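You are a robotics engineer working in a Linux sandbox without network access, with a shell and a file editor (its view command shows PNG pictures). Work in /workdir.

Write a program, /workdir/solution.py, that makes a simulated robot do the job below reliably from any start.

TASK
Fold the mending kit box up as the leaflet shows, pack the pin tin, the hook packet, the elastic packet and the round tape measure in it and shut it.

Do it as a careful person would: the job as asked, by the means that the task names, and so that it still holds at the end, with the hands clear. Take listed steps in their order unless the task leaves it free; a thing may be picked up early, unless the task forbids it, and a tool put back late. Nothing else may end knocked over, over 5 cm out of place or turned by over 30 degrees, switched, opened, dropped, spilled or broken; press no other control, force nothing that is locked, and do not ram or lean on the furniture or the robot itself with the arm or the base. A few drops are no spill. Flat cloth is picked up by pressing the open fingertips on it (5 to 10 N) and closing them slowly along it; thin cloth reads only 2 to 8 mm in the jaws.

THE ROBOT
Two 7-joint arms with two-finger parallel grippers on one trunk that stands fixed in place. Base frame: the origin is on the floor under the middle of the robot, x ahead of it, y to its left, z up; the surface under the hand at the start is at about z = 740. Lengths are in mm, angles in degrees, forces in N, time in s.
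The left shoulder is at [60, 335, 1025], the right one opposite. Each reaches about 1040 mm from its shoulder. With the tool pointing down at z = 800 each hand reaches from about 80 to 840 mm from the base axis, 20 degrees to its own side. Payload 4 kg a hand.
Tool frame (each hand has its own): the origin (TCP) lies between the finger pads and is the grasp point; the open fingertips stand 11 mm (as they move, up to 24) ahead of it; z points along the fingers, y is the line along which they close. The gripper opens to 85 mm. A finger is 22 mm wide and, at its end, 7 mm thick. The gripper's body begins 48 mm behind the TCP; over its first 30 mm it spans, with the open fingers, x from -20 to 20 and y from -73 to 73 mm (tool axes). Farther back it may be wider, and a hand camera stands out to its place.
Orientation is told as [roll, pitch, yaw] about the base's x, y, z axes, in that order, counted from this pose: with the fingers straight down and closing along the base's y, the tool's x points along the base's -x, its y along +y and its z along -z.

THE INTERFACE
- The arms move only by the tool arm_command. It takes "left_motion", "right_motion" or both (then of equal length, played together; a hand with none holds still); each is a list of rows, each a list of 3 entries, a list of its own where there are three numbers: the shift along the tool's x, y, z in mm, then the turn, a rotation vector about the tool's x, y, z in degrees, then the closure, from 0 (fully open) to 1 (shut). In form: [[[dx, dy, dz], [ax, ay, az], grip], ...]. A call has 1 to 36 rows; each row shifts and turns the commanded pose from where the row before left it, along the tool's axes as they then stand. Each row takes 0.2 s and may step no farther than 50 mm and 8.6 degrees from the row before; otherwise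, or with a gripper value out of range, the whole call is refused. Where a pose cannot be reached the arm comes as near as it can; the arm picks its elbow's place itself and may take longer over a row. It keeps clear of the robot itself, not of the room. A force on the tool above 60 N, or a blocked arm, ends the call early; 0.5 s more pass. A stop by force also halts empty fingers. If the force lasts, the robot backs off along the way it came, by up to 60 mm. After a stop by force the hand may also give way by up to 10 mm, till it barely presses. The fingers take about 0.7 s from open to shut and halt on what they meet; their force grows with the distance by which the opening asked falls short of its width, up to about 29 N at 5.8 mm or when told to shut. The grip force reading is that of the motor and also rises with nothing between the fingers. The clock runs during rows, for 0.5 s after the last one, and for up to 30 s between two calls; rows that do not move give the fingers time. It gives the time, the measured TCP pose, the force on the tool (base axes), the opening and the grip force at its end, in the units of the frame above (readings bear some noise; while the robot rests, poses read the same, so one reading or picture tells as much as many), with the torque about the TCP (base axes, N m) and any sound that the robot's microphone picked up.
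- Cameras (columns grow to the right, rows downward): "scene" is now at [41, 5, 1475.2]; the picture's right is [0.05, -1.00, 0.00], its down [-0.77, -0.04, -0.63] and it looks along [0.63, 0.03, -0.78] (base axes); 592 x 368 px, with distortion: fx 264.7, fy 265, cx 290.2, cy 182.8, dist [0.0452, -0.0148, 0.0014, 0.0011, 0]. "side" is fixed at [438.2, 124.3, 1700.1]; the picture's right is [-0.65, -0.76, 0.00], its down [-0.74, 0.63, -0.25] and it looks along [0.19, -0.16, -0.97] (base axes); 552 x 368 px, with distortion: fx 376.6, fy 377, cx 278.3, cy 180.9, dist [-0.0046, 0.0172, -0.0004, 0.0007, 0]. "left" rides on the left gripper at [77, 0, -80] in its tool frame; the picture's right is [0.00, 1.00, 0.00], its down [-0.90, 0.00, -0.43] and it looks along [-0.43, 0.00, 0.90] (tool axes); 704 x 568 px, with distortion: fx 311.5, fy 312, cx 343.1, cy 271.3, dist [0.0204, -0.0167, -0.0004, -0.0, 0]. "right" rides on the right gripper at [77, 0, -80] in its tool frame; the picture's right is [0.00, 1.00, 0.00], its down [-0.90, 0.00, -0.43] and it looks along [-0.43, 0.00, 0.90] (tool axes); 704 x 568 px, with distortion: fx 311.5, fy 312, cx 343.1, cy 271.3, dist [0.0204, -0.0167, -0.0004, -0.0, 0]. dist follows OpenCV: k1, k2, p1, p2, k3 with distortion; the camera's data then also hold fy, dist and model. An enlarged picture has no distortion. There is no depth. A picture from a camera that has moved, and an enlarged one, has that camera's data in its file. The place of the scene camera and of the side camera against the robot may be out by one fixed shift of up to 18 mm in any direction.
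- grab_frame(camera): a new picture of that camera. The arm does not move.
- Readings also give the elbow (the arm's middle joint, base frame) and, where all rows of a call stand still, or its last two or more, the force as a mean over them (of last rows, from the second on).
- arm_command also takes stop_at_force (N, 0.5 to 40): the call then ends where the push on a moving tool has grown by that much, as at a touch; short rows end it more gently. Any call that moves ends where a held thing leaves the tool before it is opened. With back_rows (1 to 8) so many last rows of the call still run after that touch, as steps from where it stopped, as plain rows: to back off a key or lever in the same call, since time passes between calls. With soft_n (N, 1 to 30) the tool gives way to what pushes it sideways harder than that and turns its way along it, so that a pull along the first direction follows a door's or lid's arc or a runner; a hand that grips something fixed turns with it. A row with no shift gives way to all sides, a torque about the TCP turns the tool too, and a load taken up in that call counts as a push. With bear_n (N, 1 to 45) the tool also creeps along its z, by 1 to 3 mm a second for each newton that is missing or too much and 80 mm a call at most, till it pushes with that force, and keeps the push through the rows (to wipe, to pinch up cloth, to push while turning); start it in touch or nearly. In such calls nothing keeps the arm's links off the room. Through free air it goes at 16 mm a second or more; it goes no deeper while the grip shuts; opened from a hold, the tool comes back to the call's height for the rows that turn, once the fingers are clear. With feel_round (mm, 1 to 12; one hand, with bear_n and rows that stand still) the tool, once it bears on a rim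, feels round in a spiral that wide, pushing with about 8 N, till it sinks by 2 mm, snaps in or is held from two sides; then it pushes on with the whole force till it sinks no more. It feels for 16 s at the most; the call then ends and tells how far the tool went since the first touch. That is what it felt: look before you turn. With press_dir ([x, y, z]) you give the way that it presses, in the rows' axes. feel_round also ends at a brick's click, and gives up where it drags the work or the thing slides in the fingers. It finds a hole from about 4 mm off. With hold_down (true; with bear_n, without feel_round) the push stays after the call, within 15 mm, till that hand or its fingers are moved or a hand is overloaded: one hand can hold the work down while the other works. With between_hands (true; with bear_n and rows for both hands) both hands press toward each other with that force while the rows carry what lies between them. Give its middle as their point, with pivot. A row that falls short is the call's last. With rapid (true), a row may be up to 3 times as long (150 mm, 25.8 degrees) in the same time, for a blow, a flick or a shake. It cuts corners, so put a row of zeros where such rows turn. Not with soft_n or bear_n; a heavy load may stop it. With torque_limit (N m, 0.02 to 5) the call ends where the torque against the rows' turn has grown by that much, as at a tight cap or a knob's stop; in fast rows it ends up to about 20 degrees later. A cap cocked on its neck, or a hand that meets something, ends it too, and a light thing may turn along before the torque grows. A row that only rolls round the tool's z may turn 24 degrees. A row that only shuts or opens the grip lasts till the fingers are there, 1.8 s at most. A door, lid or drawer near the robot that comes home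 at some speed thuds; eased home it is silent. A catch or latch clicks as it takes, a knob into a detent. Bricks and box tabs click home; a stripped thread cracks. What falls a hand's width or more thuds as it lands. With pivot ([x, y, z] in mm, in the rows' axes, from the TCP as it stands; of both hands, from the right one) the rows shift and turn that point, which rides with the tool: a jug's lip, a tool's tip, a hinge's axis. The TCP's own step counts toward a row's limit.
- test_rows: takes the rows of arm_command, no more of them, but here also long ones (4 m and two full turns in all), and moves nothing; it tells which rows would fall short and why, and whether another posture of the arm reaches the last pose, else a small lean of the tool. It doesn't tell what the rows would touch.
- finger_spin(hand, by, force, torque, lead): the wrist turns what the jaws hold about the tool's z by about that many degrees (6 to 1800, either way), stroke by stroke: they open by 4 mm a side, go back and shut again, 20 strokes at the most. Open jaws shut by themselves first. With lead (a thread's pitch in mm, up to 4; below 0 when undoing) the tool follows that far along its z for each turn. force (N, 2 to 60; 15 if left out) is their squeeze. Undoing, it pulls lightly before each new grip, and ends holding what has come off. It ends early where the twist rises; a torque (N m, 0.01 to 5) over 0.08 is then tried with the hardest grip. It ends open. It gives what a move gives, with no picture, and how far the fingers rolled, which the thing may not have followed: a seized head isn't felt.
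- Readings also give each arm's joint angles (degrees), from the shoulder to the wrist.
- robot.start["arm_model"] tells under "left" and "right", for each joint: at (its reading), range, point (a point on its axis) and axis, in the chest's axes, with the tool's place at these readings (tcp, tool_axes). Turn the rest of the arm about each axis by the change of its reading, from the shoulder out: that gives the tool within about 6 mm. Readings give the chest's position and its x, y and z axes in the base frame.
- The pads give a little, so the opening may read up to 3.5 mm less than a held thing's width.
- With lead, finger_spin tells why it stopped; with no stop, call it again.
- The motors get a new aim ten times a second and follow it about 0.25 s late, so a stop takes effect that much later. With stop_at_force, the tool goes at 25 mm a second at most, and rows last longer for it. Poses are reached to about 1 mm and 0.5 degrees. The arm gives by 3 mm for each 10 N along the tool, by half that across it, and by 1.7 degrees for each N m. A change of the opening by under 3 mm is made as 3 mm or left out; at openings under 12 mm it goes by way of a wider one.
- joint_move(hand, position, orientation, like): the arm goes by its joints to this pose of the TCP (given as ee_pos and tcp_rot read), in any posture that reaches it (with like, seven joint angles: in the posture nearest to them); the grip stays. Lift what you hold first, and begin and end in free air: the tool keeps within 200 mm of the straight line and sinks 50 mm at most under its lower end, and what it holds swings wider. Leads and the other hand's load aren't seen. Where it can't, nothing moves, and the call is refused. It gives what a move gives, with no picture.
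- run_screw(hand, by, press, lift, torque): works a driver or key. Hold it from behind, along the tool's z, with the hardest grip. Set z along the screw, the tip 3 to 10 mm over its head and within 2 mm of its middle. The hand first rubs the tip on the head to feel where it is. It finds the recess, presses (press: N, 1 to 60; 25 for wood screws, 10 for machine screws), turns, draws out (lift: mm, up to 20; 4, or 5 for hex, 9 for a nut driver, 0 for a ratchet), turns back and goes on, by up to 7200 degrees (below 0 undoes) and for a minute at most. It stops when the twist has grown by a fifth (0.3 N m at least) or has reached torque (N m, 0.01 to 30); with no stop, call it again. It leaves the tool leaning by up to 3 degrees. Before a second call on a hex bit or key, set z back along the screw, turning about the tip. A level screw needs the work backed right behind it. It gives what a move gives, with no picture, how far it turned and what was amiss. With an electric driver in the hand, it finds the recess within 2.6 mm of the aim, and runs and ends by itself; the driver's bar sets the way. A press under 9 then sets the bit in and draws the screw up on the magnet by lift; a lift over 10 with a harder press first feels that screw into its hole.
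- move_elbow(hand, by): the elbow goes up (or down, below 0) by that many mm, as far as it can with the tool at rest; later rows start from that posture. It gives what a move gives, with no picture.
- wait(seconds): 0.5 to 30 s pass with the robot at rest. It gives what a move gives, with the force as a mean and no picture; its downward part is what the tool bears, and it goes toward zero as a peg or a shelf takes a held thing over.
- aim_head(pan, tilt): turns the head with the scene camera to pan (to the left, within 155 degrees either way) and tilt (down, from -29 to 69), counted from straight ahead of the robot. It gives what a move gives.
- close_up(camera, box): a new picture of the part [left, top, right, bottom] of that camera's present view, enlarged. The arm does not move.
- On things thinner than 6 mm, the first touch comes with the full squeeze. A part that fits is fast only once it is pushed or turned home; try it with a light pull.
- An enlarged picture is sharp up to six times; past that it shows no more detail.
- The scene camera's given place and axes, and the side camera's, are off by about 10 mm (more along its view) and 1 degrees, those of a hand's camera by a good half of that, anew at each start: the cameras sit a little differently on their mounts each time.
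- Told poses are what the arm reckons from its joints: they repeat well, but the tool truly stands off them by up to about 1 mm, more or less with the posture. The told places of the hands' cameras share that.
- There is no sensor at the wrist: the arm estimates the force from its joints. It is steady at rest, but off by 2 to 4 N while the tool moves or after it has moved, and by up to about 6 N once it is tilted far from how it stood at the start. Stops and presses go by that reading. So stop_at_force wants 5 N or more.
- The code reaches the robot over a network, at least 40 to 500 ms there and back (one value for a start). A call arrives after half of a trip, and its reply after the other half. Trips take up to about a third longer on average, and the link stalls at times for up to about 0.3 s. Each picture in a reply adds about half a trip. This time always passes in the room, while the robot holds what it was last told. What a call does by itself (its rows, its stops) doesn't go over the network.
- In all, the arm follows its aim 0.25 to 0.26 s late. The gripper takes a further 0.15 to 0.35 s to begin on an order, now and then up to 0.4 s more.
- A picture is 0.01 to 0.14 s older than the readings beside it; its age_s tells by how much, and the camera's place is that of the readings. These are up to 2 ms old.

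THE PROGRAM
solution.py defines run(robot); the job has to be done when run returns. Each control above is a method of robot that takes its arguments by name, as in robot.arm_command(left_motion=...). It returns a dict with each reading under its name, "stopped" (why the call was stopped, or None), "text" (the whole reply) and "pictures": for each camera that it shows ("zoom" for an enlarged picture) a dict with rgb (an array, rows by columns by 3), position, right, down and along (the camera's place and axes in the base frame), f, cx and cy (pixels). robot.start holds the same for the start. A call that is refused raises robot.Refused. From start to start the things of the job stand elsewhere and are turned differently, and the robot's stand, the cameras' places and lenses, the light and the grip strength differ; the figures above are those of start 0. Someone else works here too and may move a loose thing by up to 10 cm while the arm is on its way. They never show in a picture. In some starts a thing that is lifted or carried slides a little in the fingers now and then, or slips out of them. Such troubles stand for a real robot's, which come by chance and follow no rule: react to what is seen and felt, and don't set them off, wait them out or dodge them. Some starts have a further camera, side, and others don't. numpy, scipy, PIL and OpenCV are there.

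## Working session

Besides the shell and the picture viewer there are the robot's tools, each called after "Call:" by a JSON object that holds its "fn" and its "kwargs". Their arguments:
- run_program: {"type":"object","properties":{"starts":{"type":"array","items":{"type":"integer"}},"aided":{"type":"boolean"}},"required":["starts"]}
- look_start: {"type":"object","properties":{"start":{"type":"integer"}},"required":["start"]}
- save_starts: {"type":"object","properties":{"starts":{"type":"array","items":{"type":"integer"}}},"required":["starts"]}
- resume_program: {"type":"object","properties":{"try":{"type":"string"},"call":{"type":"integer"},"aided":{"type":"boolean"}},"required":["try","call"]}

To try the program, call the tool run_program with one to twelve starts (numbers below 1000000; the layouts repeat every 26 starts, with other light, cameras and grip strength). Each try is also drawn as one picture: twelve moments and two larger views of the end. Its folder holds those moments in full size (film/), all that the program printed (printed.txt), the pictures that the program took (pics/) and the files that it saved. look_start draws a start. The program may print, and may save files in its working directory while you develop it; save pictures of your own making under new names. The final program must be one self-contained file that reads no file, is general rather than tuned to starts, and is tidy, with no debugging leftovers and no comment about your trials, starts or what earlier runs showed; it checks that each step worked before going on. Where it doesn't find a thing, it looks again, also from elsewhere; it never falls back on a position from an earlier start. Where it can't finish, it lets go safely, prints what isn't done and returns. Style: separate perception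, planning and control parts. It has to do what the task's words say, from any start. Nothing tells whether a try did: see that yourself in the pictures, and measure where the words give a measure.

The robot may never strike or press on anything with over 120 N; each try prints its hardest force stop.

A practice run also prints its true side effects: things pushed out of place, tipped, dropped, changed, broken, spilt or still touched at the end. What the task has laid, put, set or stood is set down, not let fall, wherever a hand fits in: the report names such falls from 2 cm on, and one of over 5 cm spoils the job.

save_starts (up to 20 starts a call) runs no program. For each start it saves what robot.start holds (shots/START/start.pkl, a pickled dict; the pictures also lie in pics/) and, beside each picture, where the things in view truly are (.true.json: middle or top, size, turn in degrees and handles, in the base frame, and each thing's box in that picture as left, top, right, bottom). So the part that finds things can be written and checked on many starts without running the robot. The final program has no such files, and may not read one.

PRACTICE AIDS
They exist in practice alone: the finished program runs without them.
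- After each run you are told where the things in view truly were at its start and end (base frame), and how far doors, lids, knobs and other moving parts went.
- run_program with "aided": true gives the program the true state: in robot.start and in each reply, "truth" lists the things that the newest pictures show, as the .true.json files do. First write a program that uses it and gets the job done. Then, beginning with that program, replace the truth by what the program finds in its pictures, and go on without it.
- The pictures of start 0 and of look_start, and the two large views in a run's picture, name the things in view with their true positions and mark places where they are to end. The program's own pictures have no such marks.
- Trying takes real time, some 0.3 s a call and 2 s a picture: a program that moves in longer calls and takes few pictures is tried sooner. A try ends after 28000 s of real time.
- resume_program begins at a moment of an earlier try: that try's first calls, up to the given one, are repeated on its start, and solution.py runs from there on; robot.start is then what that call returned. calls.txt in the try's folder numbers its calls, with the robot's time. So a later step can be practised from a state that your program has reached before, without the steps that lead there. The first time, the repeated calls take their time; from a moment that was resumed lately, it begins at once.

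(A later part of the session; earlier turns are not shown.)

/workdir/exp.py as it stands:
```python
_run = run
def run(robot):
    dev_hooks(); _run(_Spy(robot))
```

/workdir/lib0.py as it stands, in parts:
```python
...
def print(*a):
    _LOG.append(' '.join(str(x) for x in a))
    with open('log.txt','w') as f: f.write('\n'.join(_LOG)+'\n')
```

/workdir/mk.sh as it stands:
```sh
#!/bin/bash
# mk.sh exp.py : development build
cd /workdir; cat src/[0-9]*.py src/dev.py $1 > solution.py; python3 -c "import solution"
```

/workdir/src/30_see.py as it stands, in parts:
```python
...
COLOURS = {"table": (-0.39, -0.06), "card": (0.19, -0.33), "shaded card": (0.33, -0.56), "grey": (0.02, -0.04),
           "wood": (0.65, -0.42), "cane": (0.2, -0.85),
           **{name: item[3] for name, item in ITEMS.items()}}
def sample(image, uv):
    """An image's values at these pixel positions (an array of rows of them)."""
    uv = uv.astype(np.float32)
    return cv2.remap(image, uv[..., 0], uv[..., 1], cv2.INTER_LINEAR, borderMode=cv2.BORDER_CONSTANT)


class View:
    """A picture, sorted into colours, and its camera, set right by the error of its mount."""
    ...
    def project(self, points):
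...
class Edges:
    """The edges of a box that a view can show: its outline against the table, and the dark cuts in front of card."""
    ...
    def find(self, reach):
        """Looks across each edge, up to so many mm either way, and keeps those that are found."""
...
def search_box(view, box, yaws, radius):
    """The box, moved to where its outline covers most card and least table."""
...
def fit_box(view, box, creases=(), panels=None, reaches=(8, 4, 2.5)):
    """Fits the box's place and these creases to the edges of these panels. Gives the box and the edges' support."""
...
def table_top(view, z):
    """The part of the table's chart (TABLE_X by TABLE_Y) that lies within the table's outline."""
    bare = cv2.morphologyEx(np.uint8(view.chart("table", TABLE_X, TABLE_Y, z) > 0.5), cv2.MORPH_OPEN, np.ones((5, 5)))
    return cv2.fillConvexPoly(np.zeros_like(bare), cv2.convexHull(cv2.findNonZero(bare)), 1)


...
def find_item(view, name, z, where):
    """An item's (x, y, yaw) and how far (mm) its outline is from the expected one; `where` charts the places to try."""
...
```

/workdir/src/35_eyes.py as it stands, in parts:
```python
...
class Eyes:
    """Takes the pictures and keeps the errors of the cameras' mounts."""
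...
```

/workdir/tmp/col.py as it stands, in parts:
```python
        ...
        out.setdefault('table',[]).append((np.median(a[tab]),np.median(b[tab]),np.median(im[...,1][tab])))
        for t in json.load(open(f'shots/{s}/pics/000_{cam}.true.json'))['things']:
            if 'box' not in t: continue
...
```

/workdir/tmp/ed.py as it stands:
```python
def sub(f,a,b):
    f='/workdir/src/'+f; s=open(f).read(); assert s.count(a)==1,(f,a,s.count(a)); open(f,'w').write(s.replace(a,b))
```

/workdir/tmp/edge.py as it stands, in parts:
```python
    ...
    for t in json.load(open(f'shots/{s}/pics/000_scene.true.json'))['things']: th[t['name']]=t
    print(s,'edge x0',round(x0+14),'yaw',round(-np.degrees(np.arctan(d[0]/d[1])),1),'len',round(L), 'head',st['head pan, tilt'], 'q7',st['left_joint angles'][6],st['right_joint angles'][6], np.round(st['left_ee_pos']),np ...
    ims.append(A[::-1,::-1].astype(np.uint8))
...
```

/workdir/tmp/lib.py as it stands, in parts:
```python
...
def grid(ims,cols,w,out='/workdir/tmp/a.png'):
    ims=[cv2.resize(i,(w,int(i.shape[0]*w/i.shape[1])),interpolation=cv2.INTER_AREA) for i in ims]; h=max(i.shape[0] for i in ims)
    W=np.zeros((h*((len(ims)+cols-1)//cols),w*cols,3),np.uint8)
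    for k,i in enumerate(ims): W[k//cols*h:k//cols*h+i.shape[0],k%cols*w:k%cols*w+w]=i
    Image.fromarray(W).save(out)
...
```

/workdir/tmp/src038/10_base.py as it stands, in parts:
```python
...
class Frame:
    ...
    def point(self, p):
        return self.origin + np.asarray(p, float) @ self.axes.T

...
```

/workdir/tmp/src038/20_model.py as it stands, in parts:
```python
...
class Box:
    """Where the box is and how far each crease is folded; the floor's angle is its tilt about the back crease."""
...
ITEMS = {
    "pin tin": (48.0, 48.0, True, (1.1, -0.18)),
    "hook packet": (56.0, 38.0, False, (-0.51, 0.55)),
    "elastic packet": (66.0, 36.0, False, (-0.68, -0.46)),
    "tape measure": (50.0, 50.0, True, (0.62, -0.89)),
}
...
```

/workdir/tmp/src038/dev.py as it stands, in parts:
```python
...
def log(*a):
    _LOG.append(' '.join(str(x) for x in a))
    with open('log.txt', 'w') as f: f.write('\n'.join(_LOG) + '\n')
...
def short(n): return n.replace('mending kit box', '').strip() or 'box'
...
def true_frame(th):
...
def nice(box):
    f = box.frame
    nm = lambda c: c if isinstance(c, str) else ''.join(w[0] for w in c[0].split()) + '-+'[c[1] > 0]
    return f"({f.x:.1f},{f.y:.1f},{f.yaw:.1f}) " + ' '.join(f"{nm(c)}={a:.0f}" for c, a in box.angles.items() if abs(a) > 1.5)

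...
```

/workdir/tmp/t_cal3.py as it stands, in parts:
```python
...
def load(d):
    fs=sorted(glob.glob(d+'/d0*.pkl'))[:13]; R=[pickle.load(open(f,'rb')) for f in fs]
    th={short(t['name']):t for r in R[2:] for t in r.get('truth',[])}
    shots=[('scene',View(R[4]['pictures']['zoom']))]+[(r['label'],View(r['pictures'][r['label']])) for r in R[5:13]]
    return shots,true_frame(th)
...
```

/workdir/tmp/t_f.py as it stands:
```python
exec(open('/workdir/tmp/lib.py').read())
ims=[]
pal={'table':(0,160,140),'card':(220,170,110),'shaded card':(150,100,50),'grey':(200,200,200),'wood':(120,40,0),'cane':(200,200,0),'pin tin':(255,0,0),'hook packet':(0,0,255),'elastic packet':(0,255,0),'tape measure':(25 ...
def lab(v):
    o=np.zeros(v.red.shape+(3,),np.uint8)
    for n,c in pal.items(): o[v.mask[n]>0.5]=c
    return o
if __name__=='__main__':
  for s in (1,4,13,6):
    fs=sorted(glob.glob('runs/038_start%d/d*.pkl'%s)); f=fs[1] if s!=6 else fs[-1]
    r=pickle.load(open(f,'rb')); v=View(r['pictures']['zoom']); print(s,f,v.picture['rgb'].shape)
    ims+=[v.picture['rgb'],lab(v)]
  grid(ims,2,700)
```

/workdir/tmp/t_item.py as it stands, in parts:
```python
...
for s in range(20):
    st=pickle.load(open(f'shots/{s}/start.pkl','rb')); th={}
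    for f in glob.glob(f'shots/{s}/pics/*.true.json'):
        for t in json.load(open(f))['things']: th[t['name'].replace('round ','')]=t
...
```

```bash
cd /workdir
cat > tmp/t_col.py <<'EOF'
exec(open('/workdir/tmp/t_f.py').read().split("if __name__")[0])
import json,os
from multiprocessing import Pool
def job(s):
    st=pickle.load(open(f'shots/{s}/start.pkl','rb')); th={}
    for f in glob.glob(f'shots/{s}/pics/*.true.json'):
        for t in json.load(open(f))['things']: th[short(t['name']).replace('round ','')]=t
    t=true_frame(th); out=f'{s:3d}'
    for cam in ('scene','left','right'):
        v=View(st['pictures'][cam]); top=table_top(v,740); out+=' |'
        b=search_box(v,Box(t),(-2,0,2),60); b,_=fit_box(v,b,reaches=(20,15)); e=Edges(v,b).find(20); out+=' B%.2f'%e.share
        seen={t['name'].replace('round ','') for t in json.load(open(f'shots/{s}/pics/000_{cam}.true.json'))['things']}
        for n in ITEMS:
            p,q=find_item(v,n,740,top)
            d=np.inf if p is None or n not in th else np.linalg.norm(p[:2]-th[n]['centre'][:2])
            if q<9 and d>(70 if cam=='scene' else 25): out+=f' FALSE:{n[0]}{d:.0f}({q:.1f})'
            elif n in seen and q>3: out+=f' {n[0]}({q:.1f})'
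    return out
S=sorted(int(s) for s in os.listdir('shots') if int(s)>500)
with Pool(2) as p: print('\n'.join(p.map(job,S)))
EOF
time OMP_NUM_THREADS=1 python3 tmp/t_col.py
```

```text
520 | B-0.67 p(3.7) h(6.4) e(4.8) t(9.5) | B0.62 p(inf) h(inf) | B0.74 e(inf)
521 | B-0.66 p(4.4) h(6.2) e(4.8) t(4.9) | B0.78 p(inf) h(inf) e(8.2) | B0.68 e(inf) t(inf)
522 | B-0.62 p(3.9) h(4.9) e(5.7) t(13.1) | B0.47 p(inf) h(inf) | B0.60 e(inf) t(inf)
523 | B-0.59 h(4.0) e(3.3) t(3.7) | B0.60 p(inf) h(inf) | B0.67 e(inf) t(inf)
524 | B-0.58 p(inf) h(8.6) e(3.6) t(6.3) | B0.51 p(inf) h(inf) | B0.69 h(inf) t(18.1)
525 | B-0.70 p(9.0) h(11.7) e(6.7) t(inf) | B0.80 p(inf) h(inf) | B0.61 e(inf) t(inf)
526 | B-0.67 p(4.0) h(4.8) e(3.3) t(6.9) | B0.57 p(inf) h(inf) | B0.56 e(inf) t(inf)
527 | B-0.70 p(10.0) h(26.1) e(6.5) t(9.7) | B0.50 p(inf) e(4.9) | B0.76 FALSE:p28(1.0) e(inf)
528 | B-0.50 p(inf) h(6.3) e(4.9) t(14.9) | B0.76 p(6.6) h(inf) | B0.51 t(3.8)
529 | B-0.70 p(7.7) h(8.3) e(7.0) t(inf) | B0.78 p(inf) h(18.0) e(4.2) t(3.6) | B0.78 h(3.2) e(inf)
530 | B-0.70 p(5.8) h(4.3) e(9.7) t(7.9) | B0.42 p(inf) h(inf) e(7.9) | B0.55 e(inf)
531 | B-0.69 p(3.1) h(4.7) e(10.0) t(7.4) | B0.49 p(inf) h(inf) | B0.54 e(inf)
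532 | B-0.67 h(4.8) t(5.4) | B0.65 p(inf) h(inf) | B0.76 h(23.3) t(inf)
533 | B-0.55 e(3.5) t(3.9) | B0.64 p(inf) h(inf) | B0.59 e(inf) t(16.8)
534 | B-0.70 p(7.6) h(4.4) e(inf) t(8.4) | B0.71 p(inf) h(7.1) | B0.56 e(3.2) t(inf)
535 | B-0.59 p(8.6) h(6.3) e(5.0) t(6.8) | B0.78 p(8.6) h(inf) | B0.80 e(inf) t(inf)
536 | B-0.70 p(3.5) h(3.6) e(5.9) t(10.7) | B0.47 p(inf) h(inf) | B0.63 e(inf) t(inf)
537 | B-0.70 p(4.7) h(6.2) e(19.6) t(inf) | B0.76 h(7.0) e(inf) | B0.60 e(inf) t(3.7)
538 | B-0.70 p(5.6) h(5.9) e(7.0) t(6.6) | B0.44 p(inf) h(inf) | B0.72 e(3.5) t(10.8)
539 | B-0.65 e(4.0) t(4.5) | B0.64 p(inf) h(inf) | B0.59 e(inf) t(inf)
546 | B-0.62 h(3.1) e(4.0) t(6.0) | B0.53 p(inf) h(inf) | B0.74 e(3.8)
547 | B-0.70 p(9.2) h(6.4) e(6.3) t(10.4) | B0.77 p(inf) h(inf) e(12.7) | B0.65 e(inf) t(inf)
548 | B-0.64 h(3.5) e(6.3) t(7.4) | B0.46 p(inf) h(inf) | B0.64 e(inf) t(4.1)
549 | B-0.67 p(3.6) h(4.0) t(3.7) | B0.69 p(inf) h(inf) | B0.59 e(inf) t(inf)
550 | B-0.55 p(3.7) h(4.8) e(3.4) t(4.1) | B0.53 FALSE:p29(2.7) h(21.4) | B0.51 h(8.6) t(11.2)
551 | B-0.54 h(4.1) e(4.8) t(8.4) | B0.63 p(inf) h(inf) | B0.68 e(inf) FALSE:t956(6.4)
552 | B-0.68 p(4.3) h(4.7) e(4.8) t(6.9) | B0.77 t(4.7) | B0.54 e(inf) t(inf)
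553 | B-0.70 p(7.9) h(inf) e(6.3) t(11.1) | B0.56 p(inf) | B0.70 p(inf) e(inf) FALSE:t32(3.8)
554 | B-0.70 p(7.8) h(4.2) e(5.1) t(13.5) | B0.75 p(inf) h(inf) e(3.2) t(inf) | B0.65 e(19.5) t(inf)
555 | B-0.70 p(10.1) h(9.2) e(7.3) t(inf) | B0.64 p(inf) h(inf) | B0.47 h(5.5) e(inf) t(4.4)
556 | B-0.69 h(3.2) e(9.2) t(5.9) | B0.54 p(inf) h(inf) e(15.6) | B0.47 e(inf) t(inf)
557 | B-0.69 p(3.1) h(5.0) e(4.5) t(7.1) | B0.50 p(inf) h(inf) | B0.60 e(inf)
558 | B-0.70 h(3.8) e(3.7) t(5.4) | B0.59 h(inf) | B0.86 h(inf) e(3.8) t(inf)
559 | B-0.68 p(3.4) h(3.8) e(4.8) t(7.3) | B0.84 h(inf) | B0.62 e(inf) t(inf)
560 | B-0.66 p(3.4) h(6.1) e(17.3) t(6.0) | B0.70 p(inf) | B0.53 t(11.4)
561 | B-0.60 p(7.5) h(6.0) t(4.5) | B0.69 p(3.0) h(inf) | B0.68 e(inf) t(inf)
562 | B-0.70 p(6.6) h(3.8) e(6.2) t(inf) | B0.78 p(inf) h(inf) | B0.60 e(inf) t(inf)
563 | B-0.61 h(5.2) e(15.7) t(18.3) | B0.79 p(inf) h(inf) e(11.9) | B0.57 e(inf)
564 | B-0.70 p(3.1) h(inf) e(6.4) t(9.0) | B0.48 p(inf) | B0.73 e(7.2) t(14.8)
565 | B-0.66 p(7.6) h(4.5) e(7.7) t(7.1) | B0.73 p(inf) h(inf) | B0.62 t(inf)
real	0m20.036s
user	0m35.552s
sys	0m1.476s
```

```bash
cd /workdir && cat > tmp/t_col2.py <<'EOF'
exec(open('/workdir/tmp/t_f.py').read().split("if __name__")[0])
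import json,os
rows=[]
for s in sorted(int(s) for s in os.listdir('shots')):
    st=pickle.load(open(f'shots/{s}/start.pkl','rb'))
    for cam in ('scene','left','right'):
        v=View(st['pictures'][cam]); rgb=v.picture['rgb'].astype(np.float32); L=np.log(cv2.GaussianBlur(rgb,(0,0),.8)+4); tint=L[...,::2]-L[...,1:2]
        T=v.mask['table']>0; C=cv2.erode(v.mask['card'],np.ones((15,15)))>0
        tt=np.median(tint[T],axis=0); cast=tt-COLOURS['table']
        th={short(t['name']).replace('round ',''):t for f in glob.glob(f'shots/{s}/pics/*.true.json') for t in json.load(open(f))['things']}; t=true_frame(th)
        P=t.point([(u,w,3) for u in range(-50,51,10) for w in range(-100,221,10)]); uv=v.project(P)[None]
        m=sample(v.mask['card'],uv)[0]>.5; cc=np.median(sample(tint,uv)[0][m],axis=0)-cast
        rows.append((s,cam,*cast,np.median(rgb[T][:,1]),*cc,np.median(sample(v.red,uv)[0][m]),v))
A=np.array([r[2:8] for r in rows]); print('cast r,b, table G, card r,b, card R'); print(A.min(0)); print(np.median(A,0)); print(A.max(0))
pick=[]
for k in range(6): pick+=[int(A[:,k].argmin()),int(A[:,k].argmax())]
pick=list(dict.fromkeys(pick)); ims=[]
for i in pick:
    r=rows[i]; print(r[:2],A[i]); ims+=[cv2.resize(x,(400,290),interpolation=cv2.INTER_AREA) for x in (r[-1].picture['rgb'],lab(r[-1]))]
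grid(ims,4,400)
EOF
python3 tmp/t_col2.py
```

```text
cast r,b, table G, card r,b, card R
[-0.11 -0.12 65.     nan   nan   nan]
[  0.01  -0.02 101.      nan    nan    nan]
[  0.12   0.14 156.      nan    nan    nan]
(17, 'right') [ -0.11   0.06  96.     0.22  -0.34 143.88]
(536, 'left') [  0.12  -0.05 102.     0.14  -0.32 178.5 ]
(524, 'left') [  0.11  -0.12 105.     0.17  -0.31 212.19]
(534, 'right') [ -0.07   0.14 113.     0.19  -0.32 169.11]
(565, 'scene') [ -0.03  -0.03  65.     0.23  -0.35 110.96]
(522, 'scene') [ -0.05   0.05 156.     0.18  -0.31 231.55]
(8, 'left') [  0.03  -0.04 103.      nan    nan    nan]
numpy/_core/fromnumeric.py:3860: RuntimeWarning: Mean of empty slice.
  return _methods._mean(a, axis=axis, dtype=dtype,
numpy/_core/_methods.py:136: RuntimeWarning: invalid value encountered in divide
  ret = um.true_divide(
numpy/_core/_methods.py:144: RuntimeWarning: invalid value encountered in divide
  ret = ret.dtype.type(ret / rcount)
```

View /workdir/tmp/a.png

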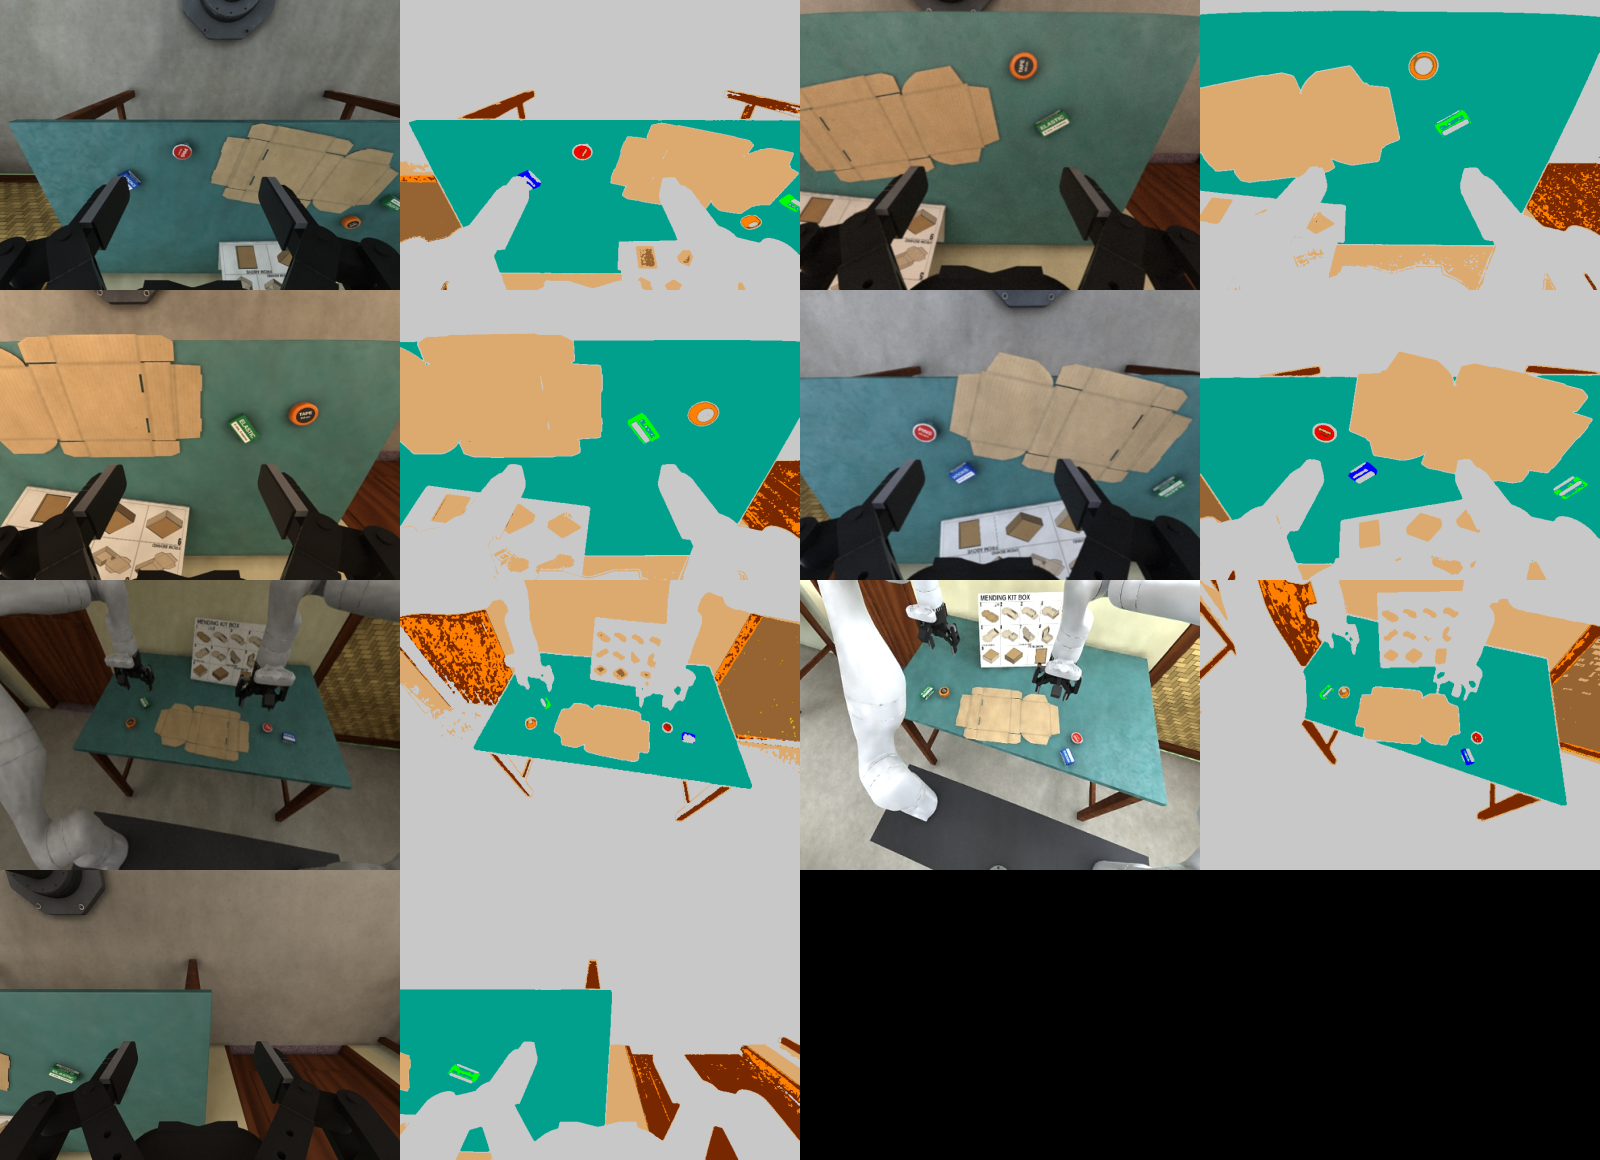

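```bash
cd /workdir && python3 - <<'EOF'
import pickle
p=pickle.load(open('shots/19/start.pkl','rb'))['left_ee_pos']; print(p)
open('exp_fb.py','w').write(open('exp.py').read()+'''
_run2 = run
def run(robot):
    if np.linalg.norm(np.subtract(robot.start['left_ee_pos'], %r)) < 2:
        old = Eyes.find_box; calls = [0]
        def find_box(self, before, expected=(), unknown=(), hand=None):
            calls[0] += 1
            r = old(self, before, expected, unknown, hand)
            if calls[0] == 1: return r
            if hand: log('   HANDVIEW', hand, r and nice(r)); return r
            log('   SCENEVIEW', r and nice(r)); return None
        Eyes.find_box = find_box
    _run2(robot)
''' % [float(a) for a in p])
EOF
./mk.sh exp_fb.py; rm -rf tmp/src039; cp -r src tmp/src039
```

```text
[492.0, 229.8, 1040.5]
```

Call:
{"fn": "run_program", "kwargs": {"starts": [1,4,13,6,565,522,536,524,534,17,19,553], "aided": true}}

```text
start 1: the program ran to its end; ended at 951 s after 434 calls; force stops 0; side effects: none; picture: runs/041_start1/film.png
truly, at the start (base frame, mm): mending kit box middle [617.0, -52.0, 741.0], turned -21.0 degrees; pin tin middle [711.0, -424.0, 749.0], turned 163.0 degrees; mending kit box inside top [618.0, -51.0, 743.0], turned -21.0 degrees; hook packet middle [617.0, -340.0, 749.0], turned -67.0 degrees; elastic packet middle [664.0, 423.0, 749.0], turned 170.0 degrees; round tape measure middle [516.0, 314.0, 749.0], turned 159.0 degrees; mending kit box inner wall middle [561.0, -199.0, 741.0], turned to 0.0 degrees (shut 90.0, open 0.0); mending kit box wall top middle [571.0, -173.0, 741.0], turned to -0.0 degrees (shut 90.0, open 0.0); mending kit box front wall middle [581.0, -147.0, 741.0], turned to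 -0.0 degrees (shut 90.0, open 0.0); mending kit box left front ear middle [477.0, -108.0, 741.0], turned to -0.0 degrees (shut 90.0, open 0.0); mending kit box right front ear middle [684.0, -188.0, 741.0], turned to -0.0 degrees (shut 90.0, open 0.0); mending kit box left side middle [513.0, -13.0, 741.0], turned to 0.0 degrees (shut 90.0, open 0.0); mending kit box left lid wing middle [594.0, 171.0, 741.0], turned to 0.0 degrees (shut 90.0, open 0.0); mending kit box left back ear middle [549.0, 81.0, 741.0], turned to 0.0 degrees (shut 90.0, open 0.0); mending kit box right side middle [721.0, -92.0, 741.0], turned to 0.0 degrees (shut 90.0, open 0.0); mending kit box lid middle [687.0, 132.0, 741.0], turned to 0.0 degrees (shut 90.0, open 0.0)
truly, at the end (base frame, mm): mending kit box middle [550.0, -52.0, 741.0], turned 0.0 degrees; pin tin middle [517.0, -11.0, 752.0], turned 178.0 degrees; mending kit box inside top [550.0, -50.0, 743.0], turned 0.0 degrees; hook packet middle [513.0, -75.0, 752.0], turned 180.0 degrees; elastic packet middle [585.0, -77.0, 752.0], turned 180.0 degrees; round tape measure middle [580.0, -15.0, 752.0], turned 44.0 degrees; mending kit box left front ear middle [492.0, -125.0, 766.0], turned to 89.6 degrees (shut 90.0, open 0.0); mending kit box wall top middle [549.0, -125.0, 790.0], turned to 92.6 degrees (shut 90.0, open 0.0); mending kit box front wall middle [549.0, -129.0, 766.0], turned to 89.4 degrees (shut 90.0, open 0.0)
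truly, parts that move: mending kit box inner wall turns from 90 (shut) to 0 (open) degrees: 0 at the start, 0 to 109.4 on the way, 86.6 at the end; mending kit box wall top turns from 90 (shut) to 0 (open) degrees: -0 at the start, -0.6 to 98.4 on the way, 92.6 at the end; mending kit box front wall turns from 90 (shut) to 0 (open) degrees: -0 at the start, -0 to 90.5 on the way, 89.4 at the end; mending kit box left front ear turns from 90 (shut) to 0 (open) degrees: -0 at the start, -75.5 to 154.2 on the way, 89.6 at the end; mending kit box right front ear turns from 90 (shut) to 0 (open) degrees: -0 at the start, -77.5 to 153.3 on the way, 89.6 at the end; mending kit box left side turns from 90 (shut) to 0 (open) degrees: 0 at the start, 0 to 160 on the way, 89.7 at the end; mending kit box left lid wing turns from 90 (shut) to 0 (open) degrees: 0 at the start, 0 to 158.3 on the way, 92.1 at the end; mending kit box left back ear turns from 90 (shut) to 0 (open) degrees: 0 at the start, -75.5 to 150.9 on the way, 89.4 at the end
The box is folded, packed and shut.

start 4: the program ran to its end; ended at 785 s after 379 calls; force stops 0; side effects: none; picture: runs/041_start4/film.png
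truly, at the start (base frame, mm): mending kit box middle [566.0, 155.0, 741.0], turned -180.0 degrees; pin tin middle [696.0, -175.0, 749.0], turned -166.0 degrees; mending kit box inside top [566.0, 153.0, 743.0], turned -180.0 degrees; hook packet middle [717.0, -265.0, 749.0], turned 105.0 degrees; elastic packet middle [620.0, 424.0, 749.0], turned 35.0 degrees; round tape measure middle [584.0, 538.0, 749.0], turned 101.0 degrees; mending kit box right front ear middle [455.0, 256.0, 741.0], turned to -0.0 degrees (shut 90.0, open 0.0); mending kit box right lid wing middle [467.0, -46.0, 741.0], turned to 0.0 degrees (shut 90.0, open 0.0); mending kit box right back ear middle [456.0, 53.0, 741.0], turned to 0.0 degrees (shut 90.0, open 0.0); mending kit box wall top middle [565.0, 284.0, 741.0], turned to -0.0 degrees (shut 90.0, open 0.0); mending kit box inner wall middle [565.0, 311.0, 741.0], turned to 0.0 degrees (shut 90.0, open 0.0); mending kit box front wall middle [566.0, 256.0, 741.0], turned to -0.0 degrees (shut 90.0, open 0.0); mending kit box right side middle [455.0, 154.0, 741.0], turned to -0.0 degrees (shut 90.0, open 0.0); mending kit box lid middle [568.0, -42.0, 741.0], turned to 0.0 degrees (shut 90.0, open 0.0); mending kit box lid flap middle [569.0, -134.0, 741.0], turned to 0.0 degrees (shut 90.0, open 0.0); mending kit box back wall middle [567.0, 54.0, 741.0], turned to -0.0 degrees (shut 90.0, open 0.0)
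truly, at the end (base frame, mm): mending kit box middle [551.0, 57.0, 741.0], turned 179.0 degrees; pin tin middle [515.0, 21.0, 752.0], turned -153.0 degrees; mending kit box inside top [551.0, 55.0, 743.0], turned 179.0 degrees; hook packet middle [512.0, 83.0, 752.0], turned -1.0 degrees; elastic packet middle [589.0, 82.0, 752.0], turned 179.0 degrees; round tape measure middle [582.0, 21.0, 752.0], turned 85.0 degrees; mending kit box right front ear middle [495.0, 132.0, 766.0], turned to 89.6 degrees (shut 90.0, open 0.0); mending kit box wall top middle [553.0, 131.0, 790.0], turned to 92.3 degrees (shut 90.0, open 0.0); mending kit box front wall middle [553.0, 134.0, 766.0], turned to 89.4 degrees (shut 90.0, open 0.0); mending kit box inner wall middle [553.0, 127.0, 766.0], turned to 86.9 degrees (shut 90.0, open 0.0)
truly, parts that move: mending kit box right front ear turns from 90 (shut) to 0 (open) degrees: -0 at the start, -77.5 to 153.7 on the way, 89.6 at the end; mending kit box right lid wing turns from 90 (shut) to 0 (open) degrees: 0 at the start, 0 to 157.4 on the way, 91.1 at the end; mending kit box right back ear turns from 90 (shut) to 0 (open) degrees: 0 at the start, -77.5 to 151.1 on the way, 89.4 at the end; mending kit box wall top turns from 90 (shut) to 0 (open) degrees: -0 at the start, -0.1 to 98.5 on the way, 92.3 at the end; mending kit box inner wall turns from 90 (shut) to 0 (open) degrees: 0 at the start, 0 to 99.4 on the way, 86.9 at the end; mending kit box front wall turns from 90 (shut) to 0 (open) degrees: -0 at the start, -0 to 90.5 on the way, 89.4 at the end; mending kit box right side turns from 90 (shut) to 0 (open) degrees: -0 at the start, -0 to 160.7 on the way, 90.1 at the end; mending kit box lid turns from 90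 (shut) to 0 (open) degrees: 0 at the start, -0.5 to 95 on the way, 95 at the end
The box is folded, packed and shut.

start 13: the program ran to its end; ended at 868 s after 400 calls; force stops 0; side effects: none; picture: runs/041_start13/film.png
truly, at the start (base frame, mm): mending kit box middle [617.0, -32.0, 741.0], turned -6.0 degrees; pin tin middle [652.0, -316.0, 749.0], turned 123.0 degrees; mending kit box inside top [617.0, -31.0, 743.0], turned -6.0 degrees; hook packet middle [566.0, -393.0, 749.0], turned 125.0 degrees; elastic packet middle [663.0, 450.0, 749.0], turned -4.0 degrees; round tape measure middle [564.0, 334.0, 749.0], turned -19.0 degrees; mending kit box left lid wing middle [538.0, 177.0, 741.0], turned to 0.0 degrees (shut 90.0, open 0.0); mending kit box left back ear middle [517.0, 79.0, 741.0], turned to 0.0 degrees (shut 90.0, open 0.0); mending kit box lid middle [638.0, 164.0, 741.0], turned to 0.0 degrees (shut 90.0, open 0.0); mending kit box lid flap middle [647.0, 255.0, 741.0], turned to 0.0 degrees (shut 90.0, open 0.0); mending kit box left front ear middle [496.0, -123.0, 741.0], turned to -0.0 degrees (shut 90.0, open 0.0); mending kit box inner wall middle [601.0, -188.0, 741.0], turned to 0.0 degrees (shut 90.0, open 0.0); mending kit box wall top middle [604.0, -161.0, 741.0], turned to -0.0 degrees (shut 90.0, open 0.0); mending kit box back wall middle [628.0, 68.0, 741.0], turned to -0.0 degrees (shut 90.0, open 0.0); mending kit box front wall middle [607.0, -133.0, 741.0], turned to -0.0 degrees (shut 90.0, open 0.0); mending kit box left side middle [507.0, -21.0, 741.0], turned to 0.0 degrees (shut 90.0, open 0.0)
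truly, at the end (base frame, mm): mending kit box middle [553.0, -53.0, 741.0], turned -1.0 degrees; mending kit box inside top [553.0, -52.0, 743.0], turned -1.0 degrees; hook packet middle [514.0, -77.0, 752.0], turned -1.0 degrees; elastic packet middle [589.0, -78.0, 752.0], turned -1.0 degrees; round tape measure middle [582.0, -17.0, 752.0], turned -34.0 degrees; mending kit box left front ear middle [495.0, -126.0, 766.0], turned to 89.6 degrees (shut 90.0, open 0.0); mending kit box wall top middle [552.0, -127.0, 790.0], turned to 92.5 degrees (shut 90.0, open 0.0); mending kit box front wall middle [552.0, -130.0, 766.0], turned to 89.4 degrees (shut 90.0, open 0.0)
truly, parts that move: mending kit box left lid wing turns from 90 (shut) to 0 (open) degrees: 0 at the start, 0 to 158 on the way, 91.7 at the end; mending kit box left back ear turns from 90 (shut) to 0 (open) degrees: 0 at the start, -77.5 to 150.9 on the way, 89.5 at the end; mending kit box lid turns from 90 (shut) to 0 (open) degrees: 0 at the start, -0.4 to 95 on the way, 95 at the end; mending kit box lid flap turns from 90 (shut) to 0 (open) degrees: 0 at the start, 0 to 101.5 on the way, 84.6 at the end; mending kit box left front ear turns from 90 (shut) to 0 (open) degrees: -0 at the start, -77.5 to 153.6 on the way, 89.6 at the end; mending kit box inner wall turns from 90 (shut) to 0 (open) degrees: 0 at the start, 0 to 109.3 on the way, 86.7 at the end; mending kit box wall top turns from 90 (shut) to 0 (open) degrees: -0 at the start, -0 to 98.5 on the way, 92.5 at the end; mending kit box back wall turns from 90 (shut) to 0 (open) degrees: -0 at the start, -0.3 to 90.5 on the way, 87.6 at the end
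The box is folded, packed and shut.

start 6: the program ran to its end; ended at 868 s after 413 calls; force stops 0; side effects: none; picture: runs/041_start6/film.png
truly, at the start (base frame, mm): mending kit box middle [631.0, -171.0, 741.0], turned -4.0 degrees; pin tin middle [506.0, -395.0, 749.0], turned -82.0 degrees; mending kit box inside top [631.0, -169.0, 743.0], turned -4.0 degrees; hook packet middle [601.0, -462.0, 749.0], turned 117.0 degrees; elastic packet middle [451.0, 77.0, 749.0], turned 169.0 degrees; round tape measure middle [575.0, 248.0, 749.0], turned 78.0 degrees; mending kit box left front ear middle [513.0, -266.0, 741.0], turned to 0.0 degrees (shut 90.0, open 0.0); mending kit box inner wall middle [621.0, -327.0, 742.0], turned to -0.0 degrees (shut 90.0, open 0.0); mending kit box wall top middle [622.0, -300.0, 742.0], turned to -0.0 degrees (shut 90.0, open 0.0); mending kit box front wall middle [624.0, -272.0, 742.0], turned to 0.0 degrees (shut 90.0, open 0.0); mending kit box left side middle [520.0, -163.0, 741.0], turned to 0.0 degrees (shut 90.0, open 0.0); mending kit box left lid wing middle [544.0, 36.0, 742.0], turned to 0.0 degrees (shut 90.0, open 0.0); mending kit box right front ear middle [735.0, -280.0, 741.0], turned to -0.0 degrees (shut 90.0, open 0.0); mending kit box lid middle [644.0, 26.0, 742.0], turned to 0.0 degrees (shut 90.0, open 0.0); mending kit box left back ear middle [527.0, -63.0, 741.0], turned to 0.0 degrees (shut 90.0, open 0.0); mending kit box lid flap middle [650.0, 117.0, 742.0], turned to -0.0 degrees (shut 90.0, open 0.0)
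truly, at the end (base frame, mm): mending kit box middle [548.0, -56.0, 741.0], turned 2.0 degrees; pin tin middle [513.0, -22.0, 752.0], turned -64.0 degrees; mending kit box inside top [548.0, -55.0, 743.0], turned 2.0 degrees; hook packet middle [512.0, -83.0, 752.0], turned 2.0 degrees; elastic packet middle [585.0, -80.0, 752.0], turned -178.0 degrees; round tape measure middle [580.0, -19.0, 752.0], turned 65.0 degrees; mending kit box left front ear middle [493.0, -131.0, 766.0], turned to 89.6 degrees (shut 90.0, open 0.0); mending kit box wall top middle [550.0, -130.0, 790.0], turned to 92.8 degrees (shut 90.0, open 0.0); mending kit box front wall middle [550.0, -133.0, 766.0], turned to 89.4 degrees (shut 90.0, open 0.0); mending kit box inner wall middle [550.0, -126.0, 766.0], turned to 86.3 degrees (shut 90.0, open 0.0)
truly, parts that move: mending kit box left front ear turns from 90 (shut) to 0 (open) degrees: 0 at the start, -77.9 to 153.1 on the way, 89.6 at the end; mending kit box inner wall turns from 90 (shut) to 0 (open) degrees: -0 at the start, -0 to 109.4 on the way, 86.3 at the end; mending kit box wall top turns from 90 (shut) to 0 (open) degrees: -0 at the start, -0.1 to 98.4 on the way, 92.8 at the end; mending kit box front wall turns from 90 (shut) to 0 (open) degrees: 0 at the start, 0 to 90.5 on the way, 89.4 at the end; mending kit box left side turns from 90 (shut) to 0 (open) degrees: 0 at the start, 0 to 160.8 on the way, 89.9 at the end; mending kit box left lid wing turns from 90 (shut) to 0 (open) degrees: 0 at the start, 0 to 157.5 on the way, 91.5 at the end; mending kit box right front ear turns from 90 (shut) to 0 (open) degrees: -0 at the start, -77 to 153 on the way, 89.6 at the end; mending kit box lid turns from 90 (shut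) to 0 (open) degrees: 0 at the start, -0.5 to 95 on the way, 95 at the end
The box is folded, packed and shut.

start 565: the program ran to its end; ended at 965 s after 405 calls; force stops 0; side effects: none; picture: runs/041_start565/film.png
truly, at the start (base frame, mm): mending kit box middle [567.0, 6.0, 741.0], turned -4.0 degrees; pin tin middle [607.0, -267.0, 749.0], turned -136.0 degrees; mending kit box inside top [567.0, 8.0, 743.0], turned -4.0 degrees; hook packet middle [570.0, -367.0, 749.0], turned -100.0 degrees; elastic packet middle [680.0, 417.0, 749.0], turned -139.0 degrees; round tape measure middle [546.0, 451.0, 749.0], turned 98.0 degrees; mending kit box lid flap middle [586.0, 295.0, 741.0], turned to 0.0 degrees (shut 90.0, open 0.0); mending kit box left lid wing middle [480.0, 213.0, 741.0], turned to 0.0 degrees (shut 90.0, open 0.0); mending kit box lid middle [580.0, 203.0, 741.0], turned to 0.0 degrees (shut 90.0, open 0.0); mending kit box left front ear middle [450.0, -89.0, 741.0], turned to -0.0 degrees (shut 90.0, open 0.0); mending kit box right lid wing middle [681.0, 200.0, 741.0], turned to 0.0 degrees (shut 90.0, open 0.0); mending kit box wall top middle [559.0, -122.0, 741.0], turned to -0.0 degrees (shut 90.0, open 0.0); mending kit box inner wall middle [557.0, -150.0, 741.0], turned to 0.0 degrees (shut 90.0, open 0.0); mending kit box front wall middle [560.0, -95.0, 741.0], turned to -0.0 degrees (shut 90.0, open 0.0); mending kit box left back ear middle [463.0, 114.0, 741.0], turned to 0.0 degrees (shut 90.0, open 0.0); mending kit box back wall middle [574.0, 107.0, 741.0], turned to -0.0 degrees (shut 90.0, open 0.0)
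truly, at the end (base frame, mm): mending kit box middle [544.0, -51.0, 741.0], turned 0.0 degrees; pin tin middle [509.0, -13.0, 752.0], turned -121.0 degrees; mending kit box inside top [544.0, -49.0, 743.0], turned 0.0 degrees; hook packet middle [506.0, -75.0, 752.0], turned -180.0 degrees; elastic packet middle [579.0, -76.0, 752.0], turned 0.0 degrees; round tape measure middle [575.0, -14.0, 752.0], turned 83.0 degrees; mending kit box left front ear middle [486.0, -124.0, 766.0], turned to 89.6 degrees (shut 90.0, open 0.0); mending kit box wall top middle [543.0, -124.0, 790.0], turned to 92.5 degrees (shut 90.0, open 0.0); mending kit box front wall middle [543.0, -128.0, 766.0], turned to 89.4 degrees (shut 90.0, open 0.0); mending kit box inner wall middle [543.0, -120.0, 766.0], turned to 86.6 degrees (shut 90.0, open 0.0)
truly, parts that move: mending kit box lid flap turns from 90 (shut) to 0 (open) degrees: 0 at the start, 0 to 104.3 on the way, 84.6 at the end; mending kit box left lid wing turns from 90 (shut) to 0 (open) degrees: 0 at the start, 0 to 155.8 on the way, 91 at the end; mending kit box lid turns from 90 (shut) to 0 (open) degrees: 0 at the start, -0.5 to 95 on the way, 95 at the end; mending kit box left front ear turns from 90 (shut) to 0 (open) degrees: -0 at the start, -77 to 154.3 on the way, 89.6 at the end; mending kit box right lid wing turns from 90 (shut) to 0 (open) degrees: 0 at the start, 0 to 161.6 on the way, 93.7 at the end; mending kit box wall top turns from 90 (shut) to 0 (open) degrees: -0 at the start, -0.7 to 98.2 on the way, 92.5 at the end; mending kit box inner wall turns from 90 (shut) to 0 (open) degrees: 0 at the start, 0 to 109 on the way, 86.6 at the end; mending kit box front wall turns from 90 (shut) to 0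 (open) degrees: -0 at the start, -0 to 90.5 on the way, 89.4 at the end
The box is folded, packed and shut.

start 522: the program ran to its end; ended at 967 s after 437 calls; force stops 0; side effects: none; picture: runs/041_start522/film.png
truly, at the start (base frame, mm): mending kit box middle [486.0, 184.0, 741.0], turned -168.0 degrees; pin tin middle [477.0, -202.0, 749.0], turned 44.0 degrees; mending kit box inside top [486.0, 183.0, 743.0], turned -168.0 degrees; hook packet middle [391.0, -173.0, 749.0], turned 32.0 degrees; elastic packet middle [479.0, 552.0, 749.0], turned -17.0 degrees; round tape measure middle [509.0, 468.0, 749.0], turned -111.0 degrees; mending kit box right lid wing middle [427.0, -32.0, 741.0], turned to 0.0 degrees (shut 90.0, open 0.0); mending kit box lid middle [525.0, -9.0, 741.0], turned to 0.0 degrees (shut 90.0, open 0.0); mending kit box lid flap middle [543.0, -99.0, 741.0], turned to 0.0 degrees (shut 90.0, open 0.0); mending kit box right back ear middle [397.0, 63.0, 741.0], turned to 0.0 degrees (shut 90.0, open 0.0); mending kit box back wall middle [506.0, 85.0, 741.0], turned to -0.0 degrees (shut 90.0, open 0.0); mending kit box inner wall middle [454.0, 338.0, 741.0], turned to 0.0 degrees (shut 90.0, open 0.0); mending kit box wall top middle [460.0, 311.0, 741.0], turned to -0.0 degrees (shut 90.0, open 0.0); mending kit box left front ear middle [574.0, 307.0, 741.0], turned to -0.0 degrees (shut 90.0, open 0.0); mending kit box front wall middle [465.0, 284.0, 741.0], turned to -0.0 degrees (shut 90.0, open 0.0); mending kit box left lid wing middle [624.0, 8.0, 741.0], turned to 0.0 degrees (shut 90.0, open 0.0)
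truly, at the end (base frame, mm): mending kit box middle [513.0, 54.0, 741.0], turned -179.0 degrees; pin tin middle [479.0, 16.0, 752.0], turned 129.0 degrees; mending kit box inside top [513.0, 53.0, 743.0], turned -179.0 degrees; hook packet middle [474.0, 78.0, 752.0], turned 1.0 degrees; elastic packet middle [550.0, 80.0, 752.0], turned 1.0 degrees; round tape measure middle [546.0, 19.0, 752.0], turned -125.0 degrees; mending kit box wall top middle [512.0, 128.0, 790.0], turned to 92.6 degrees (shut 90.0, open 0.0); mending kit box right front ear middle [455.0, 127.0, 766.0], turned to 89.6 degrees (shut 90.0, open 0.0); mending kit box front wall middle [512.0, 131.0, 766.0], turned to 89.4 degrees (shut 90.0, open 0.0); mending kit box inner wall middle [512.0, 124.0, 766.0], turned to 86.6 degrees (shut 90.0, open 0.0); mending kit box lid flap middle [512.0, 120.0, 764.0], turned to 84.6 degrees (shut 90.0, open 0.0)
truly, parts that move: mending kit box right lid wing turns from 90 (shut) to 0 (open) degrees: 0 at the start, 0 to 157.4 on the way, 91.4 at the end; mending kit box lid turns from 90 (shut) to 0 (open) degrees: 0 at the start, -0.5 to 95 on the way, 95 at the end; mending kit box lid flap turns from 90 (shut) to 0 (open) degrees: 0 at the start, 0 to 102.5 on the way, 84.6 at the end; mending kit box right back ear turns from 90 (shut) to 0 (open) degrees: 0 at the start, -77.4 to 150.5 on the way, 89.4 at the end; mending kit box back wall turns from 90 (shut) to 0 (open) degrees: -0 at the start, -0.6 to 90.5 on the way, 87.6 at the end; mending kit box inner wall turns from 90 (shut) to 0 (open) degrees: 0 at the start, 0 to 108.7 on the way, 86.6 at the end; mending kit box wall top turns from 90 (shut) to 0 (open) degrees: -0 at the start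, -0.1 to 98.3 on the way, 92.6 at the end; mending kit box left front ear turns from 90 (shut) to 0 (open) degrees: -0 at the start, -77.4 to 153 on the way, 89.6 at the end
The box is folded, packed and shut.

start 536: the program ran to its end; ended at 822 s after 409 calls; force stops 0; side effects: none; picture: runs/041_start536/film.png
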